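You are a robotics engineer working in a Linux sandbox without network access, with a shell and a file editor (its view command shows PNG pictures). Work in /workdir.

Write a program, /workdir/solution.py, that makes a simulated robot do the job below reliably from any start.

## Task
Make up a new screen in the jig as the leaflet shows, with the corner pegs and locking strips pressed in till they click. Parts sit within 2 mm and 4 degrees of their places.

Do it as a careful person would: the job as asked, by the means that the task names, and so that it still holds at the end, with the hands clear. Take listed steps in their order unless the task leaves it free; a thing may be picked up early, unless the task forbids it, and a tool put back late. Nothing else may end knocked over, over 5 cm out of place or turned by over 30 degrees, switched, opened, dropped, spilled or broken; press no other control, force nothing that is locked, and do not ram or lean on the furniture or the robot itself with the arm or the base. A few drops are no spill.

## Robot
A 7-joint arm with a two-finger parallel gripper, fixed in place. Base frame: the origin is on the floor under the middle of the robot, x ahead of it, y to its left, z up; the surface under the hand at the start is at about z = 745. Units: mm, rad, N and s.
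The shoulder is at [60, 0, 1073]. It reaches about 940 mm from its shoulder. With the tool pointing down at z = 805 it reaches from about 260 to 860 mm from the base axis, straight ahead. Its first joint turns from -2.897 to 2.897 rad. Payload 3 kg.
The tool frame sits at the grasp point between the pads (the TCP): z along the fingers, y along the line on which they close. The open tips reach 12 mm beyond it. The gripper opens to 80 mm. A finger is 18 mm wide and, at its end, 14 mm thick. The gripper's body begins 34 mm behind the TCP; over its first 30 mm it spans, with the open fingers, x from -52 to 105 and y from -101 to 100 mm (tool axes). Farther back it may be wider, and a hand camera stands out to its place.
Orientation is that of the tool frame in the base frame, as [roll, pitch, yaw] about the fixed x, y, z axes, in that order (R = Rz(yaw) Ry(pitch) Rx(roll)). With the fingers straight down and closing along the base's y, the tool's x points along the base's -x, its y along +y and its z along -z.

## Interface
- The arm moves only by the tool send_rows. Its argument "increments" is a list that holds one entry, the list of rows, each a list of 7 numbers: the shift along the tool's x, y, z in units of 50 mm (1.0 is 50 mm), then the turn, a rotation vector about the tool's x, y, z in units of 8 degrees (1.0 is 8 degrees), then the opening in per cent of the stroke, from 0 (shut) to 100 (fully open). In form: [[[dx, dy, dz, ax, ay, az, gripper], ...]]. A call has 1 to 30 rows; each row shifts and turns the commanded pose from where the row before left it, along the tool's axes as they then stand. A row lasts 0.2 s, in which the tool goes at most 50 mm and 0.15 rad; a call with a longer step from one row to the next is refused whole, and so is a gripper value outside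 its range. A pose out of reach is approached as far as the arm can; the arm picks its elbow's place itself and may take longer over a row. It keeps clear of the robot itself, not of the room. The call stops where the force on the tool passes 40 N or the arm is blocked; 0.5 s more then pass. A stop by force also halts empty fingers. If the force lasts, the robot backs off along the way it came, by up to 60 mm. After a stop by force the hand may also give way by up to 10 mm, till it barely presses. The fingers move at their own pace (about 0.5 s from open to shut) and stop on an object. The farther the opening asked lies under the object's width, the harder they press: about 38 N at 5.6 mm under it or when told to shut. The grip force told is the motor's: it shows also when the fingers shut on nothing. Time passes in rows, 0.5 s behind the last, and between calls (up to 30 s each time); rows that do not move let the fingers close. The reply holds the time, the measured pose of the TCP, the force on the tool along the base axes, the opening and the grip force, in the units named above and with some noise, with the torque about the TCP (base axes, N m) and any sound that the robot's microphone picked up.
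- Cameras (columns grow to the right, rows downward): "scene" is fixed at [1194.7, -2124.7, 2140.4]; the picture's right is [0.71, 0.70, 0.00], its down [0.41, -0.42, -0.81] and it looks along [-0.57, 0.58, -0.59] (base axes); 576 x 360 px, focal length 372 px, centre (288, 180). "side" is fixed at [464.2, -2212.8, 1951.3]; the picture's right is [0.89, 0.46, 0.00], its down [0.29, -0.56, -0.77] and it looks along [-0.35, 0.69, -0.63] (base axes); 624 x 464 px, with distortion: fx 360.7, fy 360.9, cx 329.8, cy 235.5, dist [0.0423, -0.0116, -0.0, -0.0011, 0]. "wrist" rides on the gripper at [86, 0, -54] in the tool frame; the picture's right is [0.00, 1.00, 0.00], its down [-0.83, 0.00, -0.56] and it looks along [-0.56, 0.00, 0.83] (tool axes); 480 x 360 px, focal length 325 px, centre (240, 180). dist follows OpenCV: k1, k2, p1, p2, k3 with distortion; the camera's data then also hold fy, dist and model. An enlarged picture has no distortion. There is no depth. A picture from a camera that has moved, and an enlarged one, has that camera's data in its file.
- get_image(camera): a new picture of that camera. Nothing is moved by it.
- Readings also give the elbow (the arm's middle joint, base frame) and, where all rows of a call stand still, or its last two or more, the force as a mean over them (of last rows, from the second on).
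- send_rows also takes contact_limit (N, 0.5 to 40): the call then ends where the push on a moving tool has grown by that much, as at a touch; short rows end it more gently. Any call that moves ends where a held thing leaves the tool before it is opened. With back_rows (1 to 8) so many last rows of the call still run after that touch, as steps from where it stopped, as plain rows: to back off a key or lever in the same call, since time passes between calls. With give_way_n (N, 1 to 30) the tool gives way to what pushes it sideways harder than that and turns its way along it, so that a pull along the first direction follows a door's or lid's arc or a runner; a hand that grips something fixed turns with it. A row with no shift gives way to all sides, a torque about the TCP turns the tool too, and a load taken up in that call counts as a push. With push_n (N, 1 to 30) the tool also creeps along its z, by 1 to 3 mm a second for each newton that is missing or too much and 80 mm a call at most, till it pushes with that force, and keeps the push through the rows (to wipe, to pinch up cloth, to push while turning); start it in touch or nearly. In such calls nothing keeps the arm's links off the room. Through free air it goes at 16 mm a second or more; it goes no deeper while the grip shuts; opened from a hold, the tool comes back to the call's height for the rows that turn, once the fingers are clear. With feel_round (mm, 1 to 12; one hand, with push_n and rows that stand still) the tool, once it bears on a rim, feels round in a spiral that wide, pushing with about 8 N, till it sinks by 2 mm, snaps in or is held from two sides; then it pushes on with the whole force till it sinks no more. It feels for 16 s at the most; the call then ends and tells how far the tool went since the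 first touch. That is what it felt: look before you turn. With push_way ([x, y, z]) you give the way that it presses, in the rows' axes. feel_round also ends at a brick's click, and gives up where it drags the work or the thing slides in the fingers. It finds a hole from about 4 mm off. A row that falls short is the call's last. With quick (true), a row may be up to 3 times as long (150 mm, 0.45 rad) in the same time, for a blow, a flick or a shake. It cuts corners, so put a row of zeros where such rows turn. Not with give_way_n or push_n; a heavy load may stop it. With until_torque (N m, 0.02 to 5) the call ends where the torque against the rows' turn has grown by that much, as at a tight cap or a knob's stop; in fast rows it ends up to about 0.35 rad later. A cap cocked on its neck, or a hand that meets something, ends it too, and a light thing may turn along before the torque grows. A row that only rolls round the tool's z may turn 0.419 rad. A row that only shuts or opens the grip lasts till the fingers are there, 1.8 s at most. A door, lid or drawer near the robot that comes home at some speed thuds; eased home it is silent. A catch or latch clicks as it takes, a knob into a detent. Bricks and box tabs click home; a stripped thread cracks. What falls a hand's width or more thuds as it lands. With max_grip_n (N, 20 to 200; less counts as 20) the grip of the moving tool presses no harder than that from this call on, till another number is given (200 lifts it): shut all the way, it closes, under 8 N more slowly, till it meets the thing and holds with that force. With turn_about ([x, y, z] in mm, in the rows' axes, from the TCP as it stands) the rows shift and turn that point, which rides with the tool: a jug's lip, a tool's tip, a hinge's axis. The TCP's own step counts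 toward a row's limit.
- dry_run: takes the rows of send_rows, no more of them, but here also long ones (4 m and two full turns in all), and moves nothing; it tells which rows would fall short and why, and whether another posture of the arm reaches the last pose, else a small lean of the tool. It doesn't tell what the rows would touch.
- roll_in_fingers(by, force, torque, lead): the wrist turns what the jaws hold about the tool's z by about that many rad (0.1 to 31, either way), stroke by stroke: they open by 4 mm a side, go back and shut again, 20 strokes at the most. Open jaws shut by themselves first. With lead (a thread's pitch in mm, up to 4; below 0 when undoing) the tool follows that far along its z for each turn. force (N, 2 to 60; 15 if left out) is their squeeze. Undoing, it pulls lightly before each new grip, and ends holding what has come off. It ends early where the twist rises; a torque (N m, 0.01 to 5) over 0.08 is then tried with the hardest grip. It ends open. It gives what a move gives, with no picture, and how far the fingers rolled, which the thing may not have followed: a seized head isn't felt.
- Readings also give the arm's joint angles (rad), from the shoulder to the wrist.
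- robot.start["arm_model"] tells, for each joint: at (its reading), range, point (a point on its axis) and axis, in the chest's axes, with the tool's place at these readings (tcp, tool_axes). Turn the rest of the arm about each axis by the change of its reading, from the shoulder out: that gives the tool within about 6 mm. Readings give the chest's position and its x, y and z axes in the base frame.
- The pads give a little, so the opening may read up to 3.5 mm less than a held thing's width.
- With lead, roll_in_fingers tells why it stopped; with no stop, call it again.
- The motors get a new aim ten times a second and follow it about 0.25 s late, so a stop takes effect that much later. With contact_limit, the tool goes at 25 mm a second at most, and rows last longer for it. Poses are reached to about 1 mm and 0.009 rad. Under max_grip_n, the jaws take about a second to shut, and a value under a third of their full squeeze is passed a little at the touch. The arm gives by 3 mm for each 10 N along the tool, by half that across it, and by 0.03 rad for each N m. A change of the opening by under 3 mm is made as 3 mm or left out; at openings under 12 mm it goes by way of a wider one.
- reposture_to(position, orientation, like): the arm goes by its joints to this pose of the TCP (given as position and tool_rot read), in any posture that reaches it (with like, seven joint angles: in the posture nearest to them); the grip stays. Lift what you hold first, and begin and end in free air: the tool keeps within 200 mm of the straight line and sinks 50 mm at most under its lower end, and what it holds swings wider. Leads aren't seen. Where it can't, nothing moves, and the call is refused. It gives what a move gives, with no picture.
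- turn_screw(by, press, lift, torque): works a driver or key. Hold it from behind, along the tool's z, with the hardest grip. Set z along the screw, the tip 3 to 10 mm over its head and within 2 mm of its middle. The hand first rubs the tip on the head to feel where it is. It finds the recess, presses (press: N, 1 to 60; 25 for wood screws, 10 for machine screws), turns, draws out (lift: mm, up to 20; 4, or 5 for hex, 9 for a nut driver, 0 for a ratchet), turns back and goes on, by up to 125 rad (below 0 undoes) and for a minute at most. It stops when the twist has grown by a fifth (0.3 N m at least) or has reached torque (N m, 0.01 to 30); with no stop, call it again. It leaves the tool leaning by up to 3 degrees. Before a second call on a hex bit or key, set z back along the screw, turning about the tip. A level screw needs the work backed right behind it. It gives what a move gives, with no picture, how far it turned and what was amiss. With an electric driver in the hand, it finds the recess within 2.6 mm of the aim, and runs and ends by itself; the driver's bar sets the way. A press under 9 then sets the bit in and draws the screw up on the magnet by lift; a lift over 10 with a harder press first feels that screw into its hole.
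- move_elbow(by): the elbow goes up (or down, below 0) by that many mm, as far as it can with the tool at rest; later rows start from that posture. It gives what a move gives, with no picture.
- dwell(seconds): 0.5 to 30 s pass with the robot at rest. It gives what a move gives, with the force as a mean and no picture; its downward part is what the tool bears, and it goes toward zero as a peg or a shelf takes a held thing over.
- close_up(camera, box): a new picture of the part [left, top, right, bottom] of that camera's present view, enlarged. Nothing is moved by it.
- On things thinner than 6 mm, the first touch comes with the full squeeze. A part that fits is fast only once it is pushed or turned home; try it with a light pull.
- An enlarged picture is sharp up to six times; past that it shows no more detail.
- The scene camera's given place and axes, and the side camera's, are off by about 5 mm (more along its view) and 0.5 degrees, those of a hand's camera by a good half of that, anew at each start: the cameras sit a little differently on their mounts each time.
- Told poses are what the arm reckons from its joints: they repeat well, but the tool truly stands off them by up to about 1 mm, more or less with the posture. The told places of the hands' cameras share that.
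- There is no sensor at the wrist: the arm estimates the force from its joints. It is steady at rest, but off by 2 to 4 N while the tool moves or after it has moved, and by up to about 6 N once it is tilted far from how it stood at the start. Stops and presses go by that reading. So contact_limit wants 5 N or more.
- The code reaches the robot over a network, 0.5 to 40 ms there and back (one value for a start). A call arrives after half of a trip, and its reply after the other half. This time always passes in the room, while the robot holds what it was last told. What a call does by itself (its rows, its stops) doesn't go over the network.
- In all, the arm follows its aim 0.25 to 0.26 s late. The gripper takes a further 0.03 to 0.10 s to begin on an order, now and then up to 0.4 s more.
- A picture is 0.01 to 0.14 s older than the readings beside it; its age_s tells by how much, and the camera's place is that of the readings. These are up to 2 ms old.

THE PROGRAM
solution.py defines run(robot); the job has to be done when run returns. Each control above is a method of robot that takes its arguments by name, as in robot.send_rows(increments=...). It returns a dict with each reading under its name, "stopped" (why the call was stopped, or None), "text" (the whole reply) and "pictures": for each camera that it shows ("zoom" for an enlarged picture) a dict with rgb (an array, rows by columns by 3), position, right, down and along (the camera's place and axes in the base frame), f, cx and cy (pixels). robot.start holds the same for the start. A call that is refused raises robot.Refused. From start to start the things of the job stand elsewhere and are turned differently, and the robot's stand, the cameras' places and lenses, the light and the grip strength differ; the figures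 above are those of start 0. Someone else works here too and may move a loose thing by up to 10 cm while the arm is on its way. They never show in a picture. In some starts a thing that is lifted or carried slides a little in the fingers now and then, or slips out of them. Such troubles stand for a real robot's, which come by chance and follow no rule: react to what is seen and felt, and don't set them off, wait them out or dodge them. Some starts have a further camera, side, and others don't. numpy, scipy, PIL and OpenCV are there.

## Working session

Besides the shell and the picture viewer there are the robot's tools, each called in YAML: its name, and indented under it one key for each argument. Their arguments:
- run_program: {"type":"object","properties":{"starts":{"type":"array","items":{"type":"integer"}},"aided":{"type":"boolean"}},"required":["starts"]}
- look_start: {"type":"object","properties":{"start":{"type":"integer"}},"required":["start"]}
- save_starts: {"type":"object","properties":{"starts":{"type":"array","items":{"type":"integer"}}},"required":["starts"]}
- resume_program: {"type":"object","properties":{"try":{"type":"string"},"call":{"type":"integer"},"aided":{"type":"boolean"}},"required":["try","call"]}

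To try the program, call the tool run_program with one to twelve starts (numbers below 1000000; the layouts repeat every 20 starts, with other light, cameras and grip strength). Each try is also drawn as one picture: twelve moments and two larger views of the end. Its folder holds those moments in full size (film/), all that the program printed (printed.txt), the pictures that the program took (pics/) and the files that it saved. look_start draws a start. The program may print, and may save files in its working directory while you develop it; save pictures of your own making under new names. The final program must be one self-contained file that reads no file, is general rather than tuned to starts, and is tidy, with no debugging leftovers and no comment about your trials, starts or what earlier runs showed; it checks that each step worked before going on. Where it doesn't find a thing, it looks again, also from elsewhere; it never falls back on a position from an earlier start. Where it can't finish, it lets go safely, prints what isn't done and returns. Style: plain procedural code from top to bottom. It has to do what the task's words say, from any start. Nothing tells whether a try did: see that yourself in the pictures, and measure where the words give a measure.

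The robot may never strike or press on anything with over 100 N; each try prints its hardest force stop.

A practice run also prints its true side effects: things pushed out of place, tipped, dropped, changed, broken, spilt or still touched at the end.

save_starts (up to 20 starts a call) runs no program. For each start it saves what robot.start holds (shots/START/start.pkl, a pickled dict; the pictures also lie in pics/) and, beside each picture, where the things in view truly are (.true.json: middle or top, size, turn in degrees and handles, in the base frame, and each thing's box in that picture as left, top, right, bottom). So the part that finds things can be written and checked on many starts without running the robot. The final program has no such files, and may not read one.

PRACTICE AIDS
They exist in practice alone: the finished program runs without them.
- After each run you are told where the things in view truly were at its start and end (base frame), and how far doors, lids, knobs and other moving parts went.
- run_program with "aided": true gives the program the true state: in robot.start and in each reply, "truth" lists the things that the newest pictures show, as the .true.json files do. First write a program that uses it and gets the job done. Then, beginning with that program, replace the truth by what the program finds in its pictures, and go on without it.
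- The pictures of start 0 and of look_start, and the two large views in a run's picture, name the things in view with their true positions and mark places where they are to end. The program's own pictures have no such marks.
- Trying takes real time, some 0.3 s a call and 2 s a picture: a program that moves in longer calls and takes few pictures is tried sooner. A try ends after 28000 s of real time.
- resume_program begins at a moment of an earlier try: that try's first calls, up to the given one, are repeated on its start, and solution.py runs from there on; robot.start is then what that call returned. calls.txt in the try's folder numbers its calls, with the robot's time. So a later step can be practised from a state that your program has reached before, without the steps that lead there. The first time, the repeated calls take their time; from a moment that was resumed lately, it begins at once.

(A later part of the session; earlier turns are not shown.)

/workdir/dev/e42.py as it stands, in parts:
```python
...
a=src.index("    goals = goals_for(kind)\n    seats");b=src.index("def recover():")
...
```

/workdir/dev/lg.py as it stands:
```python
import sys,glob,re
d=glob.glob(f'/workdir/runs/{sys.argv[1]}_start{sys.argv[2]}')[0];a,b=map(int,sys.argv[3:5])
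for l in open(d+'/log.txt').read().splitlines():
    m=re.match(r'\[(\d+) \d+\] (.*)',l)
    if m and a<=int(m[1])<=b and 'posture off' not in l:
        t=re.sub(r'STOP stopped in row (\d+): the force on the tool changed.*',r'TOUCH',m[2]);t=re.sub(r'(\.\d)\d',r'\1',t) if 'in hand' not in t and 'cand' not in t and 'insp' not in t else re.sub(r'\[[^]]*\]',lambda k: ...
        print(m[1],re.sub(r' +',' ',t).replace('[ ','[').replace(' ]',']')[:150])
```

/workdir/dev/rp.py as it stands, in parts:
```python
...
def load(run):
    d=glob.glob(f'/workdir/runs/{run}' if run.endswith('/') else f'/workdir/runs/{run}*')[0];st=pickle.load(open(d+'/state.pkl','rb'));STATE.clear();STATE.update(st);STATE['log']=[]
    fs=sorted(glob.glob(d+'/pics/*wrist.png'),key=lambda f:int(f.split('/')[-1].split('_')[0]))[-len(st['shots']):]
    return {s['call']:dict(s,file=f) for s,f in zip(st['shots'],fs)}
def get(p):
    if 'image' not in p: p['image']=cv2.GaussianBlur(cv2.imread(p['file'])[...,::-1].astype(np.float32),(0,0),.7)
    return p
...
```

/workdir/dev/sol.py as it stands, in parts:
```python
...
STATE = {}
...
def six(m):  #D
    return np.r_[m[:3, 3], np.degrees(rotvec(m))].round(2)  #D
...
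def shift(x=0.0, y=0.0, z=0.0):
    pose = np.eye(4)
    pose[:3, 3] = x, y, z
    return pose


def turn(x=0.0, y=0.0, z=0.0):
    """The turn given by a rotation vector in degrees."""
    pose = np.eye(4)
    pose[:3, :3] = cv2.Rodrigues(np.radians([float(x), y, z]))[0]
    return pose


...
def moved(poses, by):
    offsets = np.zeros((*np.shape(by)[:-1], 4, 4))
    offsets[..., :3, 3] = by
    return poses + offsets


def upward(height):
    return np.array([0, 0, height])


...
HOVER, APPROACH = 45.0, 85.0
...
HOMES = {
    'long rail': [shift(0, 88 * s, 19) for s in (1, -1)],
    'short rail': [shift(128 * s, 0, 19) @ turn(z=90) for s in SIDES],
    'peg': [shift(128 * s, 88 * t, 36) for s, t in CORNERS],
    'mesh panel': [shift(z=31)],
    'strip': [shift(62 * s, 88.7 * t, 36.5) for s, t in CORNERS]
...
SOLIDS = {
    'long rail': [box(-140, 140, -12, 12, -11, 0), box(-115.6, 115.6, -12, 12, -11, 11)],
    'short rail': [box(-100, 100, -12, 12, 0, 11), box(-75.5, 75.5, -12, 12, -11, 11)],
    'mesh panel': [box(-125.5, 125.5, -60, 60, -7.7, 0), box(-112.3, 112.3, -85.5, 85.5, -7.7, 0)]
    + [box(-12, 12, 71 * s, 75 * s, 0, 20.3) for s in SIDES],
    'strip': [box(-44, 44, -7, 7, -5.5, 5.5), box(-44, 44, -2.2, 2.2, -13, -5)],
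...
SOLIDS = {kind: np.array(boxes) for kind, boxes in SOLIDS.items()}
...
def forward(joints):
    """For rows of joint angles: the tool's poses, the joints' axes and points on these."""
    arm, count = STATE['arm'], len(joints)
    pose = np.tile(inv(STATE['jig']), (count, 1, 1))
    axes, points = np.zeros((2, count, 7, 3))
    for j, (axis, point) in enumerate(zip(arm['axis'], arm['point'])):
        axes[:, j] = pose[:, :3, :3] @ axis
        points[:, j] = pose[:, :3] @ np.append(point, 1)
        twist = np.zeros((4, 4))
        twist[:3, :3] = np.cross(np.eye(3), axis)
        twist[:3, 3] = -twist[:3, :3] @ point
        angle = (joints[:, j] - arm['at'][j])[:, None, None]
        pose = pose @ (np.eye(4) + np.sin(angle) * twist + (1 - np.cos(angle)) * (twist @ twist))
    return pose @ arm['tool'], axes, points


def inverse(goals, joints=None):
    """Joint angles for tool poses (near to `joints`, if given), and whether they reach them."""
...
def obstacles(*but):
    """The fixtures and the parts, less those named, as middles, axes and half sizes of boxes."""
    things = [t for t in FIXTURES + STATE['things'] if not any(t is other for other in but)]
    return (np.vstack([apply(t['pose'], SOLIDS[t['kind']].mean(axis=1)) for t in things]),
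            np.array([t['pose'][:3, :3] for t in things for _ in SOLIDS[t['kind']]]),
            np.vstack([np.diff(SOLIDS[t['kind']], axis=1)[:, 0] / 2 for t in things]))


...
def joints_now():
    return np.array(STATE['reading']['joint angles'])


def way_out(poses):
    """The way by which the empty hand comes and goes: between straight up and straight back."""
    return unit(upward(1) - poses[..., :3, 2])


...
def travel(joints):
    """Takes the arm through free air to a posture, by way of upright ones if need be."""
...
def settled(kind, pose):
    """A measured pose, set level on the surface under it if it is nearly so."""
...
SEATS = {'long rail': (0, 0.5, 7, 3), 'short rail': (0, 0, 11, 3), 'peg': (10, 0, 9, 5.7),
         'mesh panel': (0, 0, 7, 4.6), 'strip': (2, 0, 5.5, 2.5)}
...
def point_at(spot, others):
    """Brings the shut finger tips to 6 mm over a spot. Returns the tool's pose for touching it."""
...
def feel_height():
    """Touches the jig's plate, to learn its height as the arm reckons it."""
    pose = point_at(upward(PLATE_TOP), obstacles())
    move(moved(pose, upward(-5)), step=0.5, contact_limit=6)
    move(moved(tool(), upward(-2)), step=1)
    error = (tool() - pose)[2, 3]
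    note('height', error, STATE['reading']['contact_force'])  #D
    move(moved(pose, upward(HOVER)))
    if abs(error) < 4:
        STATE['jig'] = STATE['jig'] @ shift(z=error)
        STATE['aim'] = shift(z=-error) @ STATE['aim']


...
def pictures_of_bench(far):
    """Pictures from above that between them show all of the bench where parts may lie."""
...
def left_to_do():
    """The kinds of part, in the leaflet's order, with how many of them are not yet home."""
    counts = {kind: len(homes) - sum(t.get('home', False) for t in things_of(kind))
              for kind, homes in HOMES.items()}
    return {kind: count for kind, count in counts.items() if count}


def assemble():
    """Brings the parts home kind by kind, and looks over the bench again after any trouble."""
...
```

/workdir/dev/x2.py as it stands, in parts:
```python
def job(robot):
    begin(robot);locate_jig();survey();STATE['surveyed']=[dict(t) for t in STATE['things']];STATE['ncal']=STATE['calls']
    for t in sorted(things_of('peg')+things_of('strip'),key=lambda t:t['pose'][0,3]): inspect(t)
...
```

```bash
cd /workdir/dev; python3 lg.py 042 135 60 305 | cut -c1-200
```

```text
67 candidate mesh panel [-383. -112.] 174 0.67 [-393. -112.8 8.7 -0. 0.0 174.5] 0.81
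67 candidate long rail [200. -7.] 90 0.83 [199.7 -6.7 9.7 0.6 0.6 89.9] 0.83
67 candidate long rail [260. -7.] 90 0.80 [259.5 -7.2 11.3 -0.1 0.0 89.9] 0.83
67 candidate short rail [-376. 204.] 114 0.77 [-375.8 203.8 10.9 -0.4 -0.7 114.2] 0.80
67 candidate short rail [-374. 41.] 159 0.71 [-373.9 42.8 12.1 0.0 1.1 159.7] 0.72
67 candidate strip [370. -85.] 0 0.86 [369.4 -84.3 14.0 -0.9 0.2 1.9] 0.72
67 candidate strip [459. 150.] 33 0.82 [460.4 147.0 5.2 87.3 25.9 25.8] 0.94
67 candidate strip [467. 21.] 141 0.81 [469.3 23. 7.4 35.8 104.0 106.3] 0.92
67 candidate strip [464. -107.] 87 0.81 [462.9 -109.1 3.8 -71.1 -67.7 66.1] 0.81
67 candidate strip [263. -193.] 171 0.78 [262.3 -197.2 9.3 -10.1 -121.3 120.7] 0.84
67 candidate strip [358. 202.] 54 0.78 [354.4 204.9 3.8 -82.4 -42.9 43.5] 0.96
67 candidate peg [-208. -106.] 160 0.78 [-203.1 -107.9 9.3 10.7 90.7 -14.4] 0.79
67 candidate peg [159. -160.] 20 0.77 [166.2 -160.2 8.5 -8.1 89.7 8.3] 0.80
67 candidate peg [-178. -151.] 20 0.75 [-183.6 -153.4 9.6 120.4 15.1 -120.1] 0.83
67 candidate peg [172. -196.] 20 0.74 [176.7 -194.1 8.1 -16.3 90.5 16.3] 0.78
67 SURVEY 480 6 [2, 2, 4, 1, 6]
73 inspect long rail [259.5 -7.2 11.3 -0.1 0.0 89.9] -> [259.6 -7.3 10.4 0.2 0.4 89.9] 0.89 settled [-0. 0. 0.5]
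73 PLAN long rail 4.0 [0. 0. 4.5 180. 0. 0.] -> [0. -88.5 19. 0. 0. 0.]
81 gripped [0.0 -0.0 0.1] 24.1
82 send_rows STOP stopped in row 6: the held thing left the tool; the commanded pose is now the measured one []
82 TROUBLE the long rail did not come up
107 SURVEY 480 6 [2, 2, 4, 1, 6]
113 inspect long rail [199.7 -6.7 9.7 0.6 0.6 89.9] -> [200.0 -7.4 10.3 0.3 0.5 89.9] 0.87 settled [-0. 0.0 0.6]
113 PLAN long rail 4.0 [0. 0. 4.5 180. 0. 0.] -> [0. -88.5 19. 0. 0. 0.]
121 gripped [-0.3 -0.0 -0.3] 24.1
123 in hand [0.1 0.3 1.0] 0.98 24.10
126 in hand [0.0 0.3 0.0] 0.98 24.10
131 down 1.2 [0.6 0.4 -0.4] [-2.3, -1.6, 7.0]
140 inspect long rail [0.6 -88.0 18.5 -0.0 0.0 -0.2] -> [0.3 -88.6 19.1 -0.3 0.0 -0.0] 0.80 settled [0. 0. -0.1]
140 seat? [0.3 -0.1 0.] 0.0 0.1
140 HOME long rail [0.3 -88.6 19. -0. 0. -0.0]
146 inspect long rail [259.6 -7.3 11. 0. 0. 89.9] -> [260.6 -7.7 10.2 -0.1 -0.0 91.1] 0.50 settled [-0. -0. 0.7]
146 TROUBLE the long rail is not where it was
170 candidate long rail [252. -9.] 90 0.75 [252.5 -7.9 10.4 0.1 0.2 91.1] 0.80
170 SURVEY 480 6 [2, 2, 4, 1, 6]
176 inspect long rail [252.5 -7.9 10.4 0.1 0.2 91.1] -> [252.8 -8.2 11. 0.2 0.2 91.0] 0.87 settled [-0. 0. 0.]
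176 PLAN long rail 4.2 [0. 0. 4.5 180. 0. 0.] -> [0. 88.5 19. 0. 0. 180.]
184 gripped [-0.1 -0.2 -0.5] 24.1
186 in hand [-0.2 0.3 1.1] 0.97 24.10
189 in hand [0.0 0.3 0.0] 0.95 24.10
194 down 1.2 [0.3 0.2 -0.3] [-2.7, 0.7, 6.5]
203 inspect long rail [0.3 88.7 18.6 0.0 0.0 179.7] -> [0.5 88.4 18.9 -0.0 0.2 -179.9] 0.87 settled [0. -0. 0.0]
203 seat? [0.5 -0.0 0.] 0.0 0.1
203 HOME long rail [0.5 88.4 19. -0. 0. -179.9]
209 inspect short rail [-373.9 42.8 12.1 0.0 1.1 159.7] -> [-374.0 43.7 10.8 0.0 0.1 159.8] 0.81 settled [-0. 0. 0.1]
209 PLAN short rail 4.0 [0. 0. 4.5 180. 0. 0.] -> [-127.7 -0.1 19. 0. 0. 90.]
217 gripped [-0.0 0.0 0.3] 24.1
219 in hand [0.5 0.3 -0.1] 0.92 24.10
223 in hand [1.4 0.4 -0.0] 0.74 24.10
229 send_rows TOUCH
229 down 1.2 [0.2 1.2 5.9] [-0.5, -0.9, 2.3]
233 in hand [0.3 0.3 1.1] 0.68 24.10
239 send_rows TOUCH
239 down 2 [-0.2 0.8 4.4] [0.5, -0.6, 2.1]
243 in hand [0.0 0.3 0.4] 0.52 SLID [-0.7 0.4 -0.2 0. -2.6 0.] 0.72 24.10
249 down 2.7 [0.3 1.1 -1.2] [5.0, -1.1, 0.8]
258 inspect short rail [-127.4 1.0 17.7 0.2 -0.2 89.8] -> [-127.4 -0.9 18.7 0.2 0.3 90.0] 0.79 settled [-0. 0. 0.2]
258 seat? [0.3 -0.8 0.] 0.0 0.0
258 HOME short rail [-127.4 -0.9 19. 0. 0. 90.0]
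265 inspect short rail [-375.8 203.8 10.9 -0.4 -0.7 114.2] -> [-375.8 204.4 10.3 0.6 0.5 114.4] 0.83 settled [0. 0.0 0.6]
265 PLAN short rail 9.2 [-30. 0. 6.9 177.2 0. 31.2] -> [128.2 -0.1 19. 0. 0. 90.]
273 gripped [-0.2 -0.3 0.2] 24.1
275 in hand [0.6 0.3 0.7] 0.95 24.10
281 in hand [0.0 0.3 0.0] 0.98 24.10
282 send_rows TOUCH
282 down 1.2 [-1.1 0.7 17.6] [0.6, 0.3, 0.1]
286 in hand [-0.5 0.3 0.7] 0.87 SLID [-1.0 0.2 1.2 0. -3.8 0.] 0.96 24.10
292 down 2 [0.2 0.5 -0.3] [-0.9, -0.6, 4.2]
302 inspect short rail [128.5 0.4 18.6 -0.0 0.0 89.7] -> [128.5 -0.2 19.6 1.2 1.2 89.8] 0.73 settled [0. -0.0 -0.6]
302 seat? [0.3 -0.1 0.] 0.0 0.2
302 HOME short rail [128.5 -0.2 19. 0. 0. 89.8]
```

```bash
cd /workdir/dev; cat t30.py; echo ------; cat t36.py; echo ------; sed -n 1,40p rp.py; nproc; free -m
```

```text
# every goal of every kind: best holding cost, on the first surveys of saved runs
import rp,sol,sys,time,glob
from sol import *
from multiprocessing import Pool
def one(run):
    rp.load(run);STATE['reading']=dict(gripper_width=16);out=[]
    STATE['things']=[dict(t) for t in STATE['surveys'][0][1]]
    for kind in HOMES:
        for k in range(len(HOMES[kind])):
            ws=[t for t in things_of(kind) if not t.get('home')]
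            if not ws: out.append('missing '+kind);continue
            t=ws[0];goals=goals_for(kind)
            g=grasps_of(t)
            each=(ways_to_hold(t,goals,g)[0]+g[2]).min(axis=1)
            w=plan_carry(t)
            out.append(f"{kind[0]}{w['cost']:.0f}"+(str(each.round(0).astype(int).tolist()).replace(' ','') if k==0 else ''))
            j=np.argmin(each);t['pose']=moved(goals[j],upward(-SEATS[kind][0]));t['home']=True
    return run+' '+' '.join(out)
if __name__=='__main__':
    runs=[d.split('/')[-1] for a in sys.argv[1:] for d in sorted(glob.glob(f'/workdir/runs/{a}*'))]
    with Pool(4) as p:
        for r in p.imap(one,runs): print(r,flush=True)
------
# replay the drags of saved runs with the present planner
import rp,sol,sys,time,glob,re
from sol import *
np.set_printoptions(suppress=True,precision=0,linewidth=250)
for run in [d.split('/')[-1] for a in sys.argv[1:] for d in sorted(glob.glob(f'/workdir/runs/{a}*'))]:
    L=open(f'/workdir/runs/{run}/log.txt').read().split('\n')
    calls=[int(l[1:].split()[0]) for l in L if ' DRAG ' in l][:2]
    if not calls: continue
    rp.load(run+'/');STATE.update(reading=dict(gripper_width=16),drags=0)
    for kind,pose,found,c,things in STATE['looks']:
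        if c[1] in calls:
            t=dict(kind=kind,pose=settled(kind,found),setbacks=0);STATE['things']=things+[t]
            w=plan_drag(t);tip=(w['tool']@shift(z=12))[:3,3]
            print(run,kind,t['pose'][:3,3],'up %.0f'%t['pose'][2,2],'cost %.1f'%w['cost'],'tilt %.0f'%np.degrees(np.arccos(-w['tool'][2,2])),'tip in part',apply(inv(t['pose']),tip),'by',w['by'][:2],w['joints'].round(1).tolist()[3],flush=True)
------
from sol import *
import glob,sys
np.set_printoptions(suppress=True,precision=2,linewidth=220)
def load(run):
    d=glob.glob(f'/workdir/runs/{run}' if run.endswith('/') else f'/workdir/runs/{run}*')[0];st=pickle.load(open(d+'/state.pkl','rb'));STATE.clear();STATE.update(st);STATE['log']=[]
    fs=sorted(glob.glob(d+'/pics/*wrist.png'),key=lambda f:int(f.split('/')[-1].split('_')[0]))[-len(st['shots']):]
    return {s['call']:dict(s,file=f) for s,f in zip(st['shots'],fs)}
def get(p):
    if 'image' not in p: p['image']=cv2.GaussianBlur(cv2.imread(p['file'])[...,::-1].astype(np.float32),(0,0),.7)
    return p
def sheet(ims,n,name='/workdir/pics/a.png'):
    ims=list(ims)
    while len(ims)%n: ims.append(0*ims[0])
    cv2.imwrite(name,np.vstack([np.hstack(ims[i:i+n]) for i in range(0,len(ims),n)]).astype(np.uint8)[...,::-1])
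def raw(p):
    im=cv2.imread(p['file'])[...,::-1].copy();cv2.putText(im,str(p['call']),(2,14),0,.5,(255,0,0),1);return im
if __name__=='__main__':
    P=load(sys.argv[1]);c=[int(a) for a in sys.argv[2:]]
    sheet([raw(P[k]) for k in c],min(3,len(c)))
2
               total        used        free      shared  buff/cache   available
Mem:            3984         310        3734          13         125        3673
Swap:              0           0           0
```

```bash
cd /workdir/dev; cat > t40.py <<'EOF'
# kinematic dry run on mixed layouts: jig pose of one layout, loose parts of another
import os
os.environ['OMP_NUM_THREADS']=os.environ['OPENBLAS_NUM_THREADS']='1'
import rp,sol,sys,time,glob
from sol import *
from multiprocessing import Pool
RUNS={int(d.split('start')[1])%20:d.split('/')[-1]+'/' for a in ('033','032') for d in sorted(glob.glob(f'/workdir/runs/{a}*'))}
def layout(k):
    rp.load(RUNS[k]);things=[dict(t) for t in STATE['surveys'][0][1]]
    for t in things:
        for kind,pose,found,c,_ in STATE['looks']:
            if kind==t['kind'] and norm((found-t['pose'])[:2,3])<15: t['pose']=found;break
        t['setbacks']=0;t.pop('home',None)
    STATE['things']=[]
    for t in things: t['pose']=settled(t['kind'],t['pose'])
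    return things
def setj(j): STATE['reading']['joint angles']=np.array(j);STATE['aim']=forward(np.array(j)[None])[0][0]
def fmove(*goals,**k):
    j,ok=inverse(goals[-1][None],joints_now());STATE['reading']['joint angles']=j[0];STATE['aim']=goals[-1];return True
def fopen(w): STATE['opening']=float(w);STATE['reading']['gripper_width']=max(w,STATE.get('expect',0))
def fpick(thing,way,old=sol.pick):
    STATE['expect']=way['width'];old(thing,way);STATE['out'].append('.')
def flet(old=sol.let_go):
    t=STATE['held'];STATE['expect']=0;old()
    if t and t['kind']=='peg' and -0.8<t['pose'][2,2]<-0.3:
        x,y,_=t['pose'][:3,2];t['pose']=shift(*t['pose'][:2,3],t['pose'][2,3]-3)@turn(z=np.degrees(np.arctan2(y,x)))@turn(y=88)
def flower(goal,depth,sway):
    fmove(goal@STATE['grasp']);STATE['held']['pose']=goal.copy();return 0
def fdrag(thing,way):
    fopen(0);travel(inverse(moved(way['tool'],APPROACH*way_out(way['tool']))[None],way['joints'])[0][0])
    fmove(moved(way['tool'],way['by']+upward(HOVER)));thing['pose']=moved(thing['pose'],way['by']);STATE['drags']+=1;STATE['out'].append('DRAG-'+thing['kind'][:2])
def fpress(thing,goal):
    pose=point_at(thing['pose'][:3,3]+upward(SOLIDS[thing['kind']][0,1,2]),obstacles(thing));fmove(moved(pose,upward(40)))
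    thing['pose']=moved(thing['pose'],upward(-SEATS[thing['kind']][0]))
def fsurvey(far):
    if STATE['surveyed']==0: fopen(16);pictures_of_bench(far)
    STATE['surveyed']+=1
    STATE['things']+=[t for t in STATE['all'] if not any(t is u for u in STATE['things'])]
def fnote(*a):
    if a[0]=='TROUBLE': STATE['out'].append('!'+str(a[1]))
    if a[0]=='HOME': STATE['out'].append(a[1][0].upper())
def patch():
    sol.tool=lambda:STATE['aim'];sol.told_tool=lambda:STATE['jig']@STATE['aim']
    sol.move=fmove;sol.send=lambda *a,**k:True;sol.set_opening=fopen
    sol.swing=lambda a,b:(setj(b),True)[1]
    sol.take_picture=lambda:dict(tool=STATE['jig']@STATE['aim'],opening=STATE['reading']['gripper_width'],f=325.,centre=np.array([239.5,179.5]),call=0)
    sol.identify=lambda p,k,g,o:(g[0],.9);sol.poses_near=lambda k,p,o:[p];sol.settled=lambda k,p:p
    sol.look_in_hand=lambda:True;sol.pick=fpick;sol.let_go=flet;sol.lower=flower;sol.drag=fdrag;sol.press=fpress;sol.survey=fsurvey;sol.note=fnote
LAY={}
def prepare():
    for k in range(20): LAY[k]=layout(k),STATE['jig'].copy()
def start(i,j):
    rp.load(RUNS[i]);things=[dict(t) for t in LAY[j][0]]
    STATE.update(things=[],all=things,reading={'gripper_width':16,'contact_force':0},phantoms=[],held=None,opening=16.,snaps=0,drags=0,out=[],surveyed=0,looks=[],expect=0)
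    setj(inverse((shift(0,-50,300)@turn(z=180)@turn(x=180))[None])[0][0])
def one(ij):
    i,j=ij;start(i,j);patch();t0=time.time()
    try: sol.assemble()
    except Trouble as e: STATE['out'].append('STOP')
    except Exception as e:
        import traceback;STATE['out'].append(traceback.format_exc()[-400:])
    left=[(t['kind'],t['pose'][:3,3].round().tolist(),int(norm((STATE['jig']@t['pose'])[:2,3]))) for t in STATE['all'] if not t.get('home') and t['kind']==next(iter(left_to_do()))]
    return f"{i}/{j} {'FAIL' if left_to_do() else 'ok'} {time.time()-t0:.0f}s "+' '.join(STATE['out']).replace('. ','.')+(f' {left}' if left else '')
def radii(i,j): return np.array([norm((LAY[i][1]@t['pose'])[:2,3]) for t in LAY[j][0]])
if __name__=='__main__':
    prepare()
    if sys.argv[1]=='list':
        for k in range(20): print(k,len(LAY[k][0]),six(LAY[k][1]).round(),{kind:[int(f(radii(k,k)[[t['kind']==kind for t in LAY[k][0]]])) for f in (min,max)] for kind in HOMES})
        print(sum(radii(i,j).max()<950 and radii(i,j).min()>300 for i in range(20) for j in range(20) if i!=j));sys.exit()
    if sys.argv[1]=='random':
        pairs=[(i,j) for i in range(20) for j in range(20) if i!=j and radii(i,j).max()<950 and radii(i,j).min()>300]
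        pairs=[pairs[k] for k in np.random.default_rng(0).permutation(len(pairs))][int(sys.argv[2]):int(sys.argv[3])]
    else: pairs=[tuple(map(int,a.split('/'))) for a in sys.argv[1:]]
    with Pool(2) as p:
        for r in p.imap_unordered(one,pairs): print(r,flush=True)
EOF
python3 t40.py list; timeout 500 python3 t40.py 0/0 19/19
```

```text
0 15 [493. 238. 754.  -0.   0. -45.] {'long rail': [673, 694], 'short rail': [595, 739], 'peg': [294, 659], 'mesh panel': [460, 460], 'strip': [670, 924]}
1 15 [493. 309. 754.  -0.   0. -45.] {'long rail': [649, 691], 'short rail': [657, 799], 'peg': [413, 545], 'mesh panel': [519, 519], 'strip': [549, 902]}
2 15 [351. 379. 754.  -0.   0. -45.] {'long rail': [540, 669], 'short rail': [670, 762], 'peg': [316, 484], 'mesh panel': [554, 554], 'strip': [408, 818]}
3 15 [281. 450. 754.   0.   0. -45.] {'long rail': [344, 750], 'short rail': [726, 864], 'peg': [364, 608], 'mesh panel': [696, 696], 'strip': [459, 783]}
4 15 [493. 309. 754.  -0.   0. -45.] {'long rail': [649, 682], 'short rail': [659, 767], 'peg': [394, 667], 'mesh panel': [524, 524], 'strip': [552, 940]}
5 15 [386. 415. 754.  -0.   0. -45.] {'long rail': [587, 608], 'short rail': [714, 790], 'peg': [381, 530], 'mesh panel': [617, 617], 'strip': [441, 822]}
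6 15 [422. 379. 754.  -0.  -0. -45.] {'long rail': [604, 629], 'short rail': [692, 839], 'peg': [367, 426], 'mesh panel': [545, 545], 'strip': [431, 862]}
7 15 [422. 380. 754.   0.  -0. -45.] {'long rail': [605, 630], 'short rail': [722, 818], 'peg': [368, 690], 'mesh panel': [568, 568], 'strip': [466, 859]}
8 15 [667. 170. 754.   0.  -0. -90.] {'long rail': [660, 666], 'short rail': [878, 928], 'peg': [492, 599], 'mesh panel': [765, 765], 'strip': [609, 904]}
9 15 [351. 379. 754.   0.   0. -45.] {'long rail': [540, 612], 'short rail': [671, 788], 'peg': [338, 462], 'mesh panel': [602, 602], 'strip': [441, 794]}
10 15 [387. 486. 755.  -0.  -0. -45.] {'long rail': [617, 623], 'short rail': [518, 835], 'peg': [416, 784], 'mesh panel': [664, 664], 'strip': [526, 846]}
11 15 [493. 378. 754.  -0.   0. -45.] {'long rail': [670, 697], 'short rail': [720, 868], 'peg': [432, 758], 'mesh panel': [589, 589], 'strip': [495, 857]}
12 15 [422. 451. 754.  -0.   0. -45.] {'long rail': [569, 655], 'short rail': [759, 888], 'peg': [400, 710], 'mesh panel': [626, 626], 'strip': [505, 877]}
13 15 [422. 450. 754.  -0.   0. -45.] {'long rail': [635, 655], 'short rail': [759, 831], 'peg': [478, 760], 'mesh panel': [617, 617], 'strip': [505, 873]}
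14 15 [421. 451. 754.  -0.   0. -45.] {'long rail': [635, 710], 'short rail': [832, 887], 'peg': [397, 464], 'mesh panel': [636, 636], 'strip': [516, 893]}
15 15 [617.  70. 754.  -0.   0. -90.] {'long rail': [623, 638], 'short rail': [795, 934], 'peg': [436, 577], 'mesh panel': [683, 683], 'strip': [467, 870]}
16 15 [388. 485. 754.  -0.   0. -45.] {'long rail': [623, 638], 'short rail': [835, 884], 'peg': [390, 645], 'mesh panel': [664, 664], 'strip': [476, 815]}
17 15 [564. 310. 754.  -0.   0. -45.] {'long rail': [663, 753], 'short rail': [695, 825], 'peg': [416, 558], 'mesh panel': [538, 538], 'strip': [683, 923]}
18 15 [352. 522. 755.   0.   0. -45.] {'long rail': [615, 626], 'short rail': [835, 871], 'peg': [462, 589], 'mesh panel': [696, 696], 'strip': [445, 784]}
19 15 [616. 120. 754.  -0.   0. -90.] {'long rail': [614, 625], 'short rail': [870, 944], 'peg': [408, 514], 'mesh panel': [713, 713], 'strip': [470, 817]}
329
0/0 ok 93s .L .L .S .S .P ..P .P ..P .M .S ..S .S DRAG-st ..S .S ..S
19/19 ok 168s .L .L !there is no way to get hold of the short rail .S DRAG-sh .S ..P ..P .P .P .M ..S ..S ..S ..S ..S ..S
```

```bash
cd /workdir/dev; nohup python3 t40.py random 0 70 > mix1.txt 2>&1 &
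sleep 570; cat /workdir/dev/mix1.txt
```

```text
1/0 ok 110s .L .L .S .S .P ..P ..P ..P .M .S .S ..S .S DRAG-st ..S ..S
1/19 ok 154s .L .L .S .S ..P ..P .P ..P .M ..S ..S ..S ..S DRAG-st ..S ..S
7/15 ok 145s .L .L .S .S .P .P .P ..P .M ..S .S ..S ..S ..S ..S
19/8 ok 156s .L .L .S .S .P ..P .P ..P .M ..S .S ..S ..S ..S ..S
10/8 ok 160s .L .L .S .S .P ..P .P ..P .M ..S .S ..S ..S DRAG-st ..S ..S
3/12 ok 173s .L .L .S .S ..P ..P .P ..P .M DRAG-st ..S ..S .S ..S ..S ..S
```

```bash
cd /workdir/dev; cat > t41.py <<'EOF'
import glob,re,sys
for d in sorted(f for a in ('032','033','041','042') for f in glob.glob(f'/workdir/runs/{a}*')):
    kind=None;pend=None
    for l in open(d+'/log.txt').read().split('\n'):
        m=re.search(r'PLAN (\w+)',l)
        if m: kind=m.group(1);pend=None
        m=re.search(r'in hand \[(.*?)\] (\S+) SLID \[(.*?)\] (\S+)',l)
        if m:
            v=[float(x) for x in m.group(3).split()]
            if float(m.group(4))>.55 and (abs(v[4])>2 or abs(v[0])>2 or abs(v[2])>2) and kind in sys.argv[1:]: pend=(pend or '')+f"{l.split()[0]} {m.group(2)}>{m.group(4)} x{v[0]:.1f} z{v[2]:.1f} p{v[4]:.1f} "
        m=re.search(r'down (\S+) \[(.*?)\]',l)
        if m and pend: print(d.split('/')[-1],kind,pend,'down',m.group(1),m.group(2).split()[2]);pend=None
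EOF
python3 t41.py mesh long short; grep -c "PLAN mesh" /workdir/runs/0{32,33,41,42}*/log.txt | awk -F: '{s+=$2} END{print s, NR}'
```

```text
032_start69 short [197 0.86>0.97 x-0.3 z0.2 p-3.4  down 2 -0.73
033_start76 short [287 0.65>0.93 x-2.1 z0.1 p-4.1  down 2 -0.51
041_start108 short [212 0.85>0.99 x-0.2 z-0.0 p-3.0  down 2 -0.2
042_start135 short [243 0.52>0.72 x-0.7 z-0.3 p-2.7  down 2.70 -1.28
042_start135 short [286 0.87>0.96 x-1.0 z1.2 p-3.9  down 2 -0.39
042_start136 mesh [503 0.59>0.71 x0.9 z0.8 p-5.0  down 1.20 6.27
042_start136 mesh [512 0.58>0.75 x0.4 z0.7 p-5.5  down 2 5.58
042_start136 mesh [521 0.61>0.72 x-1.2 z0.4 p-3.8  down 2.70 5.12
042_start138 short [191 0.54>0.87 x-0.0 z-0.8 p-3.1  down 2 -0.45
46 48
```

```bash
cd /workdir/dev; cat t9.py; python3 rp.py 042_start136 499 503 512 521 578 582
```

```text
from rp import *
P=load(sys.argv[1]);ims=[]
for kind,exp,pose,c in STATE['hands']:
    if str(c) in sys.argv[2:]:
        im=overlay([get(P[c])],[(kind,pose)],None,300);cv2.putText(im,str(c),(2,14),0,.5,(255,0,0),1);ims.append(im)
sheet(ims,4)
```

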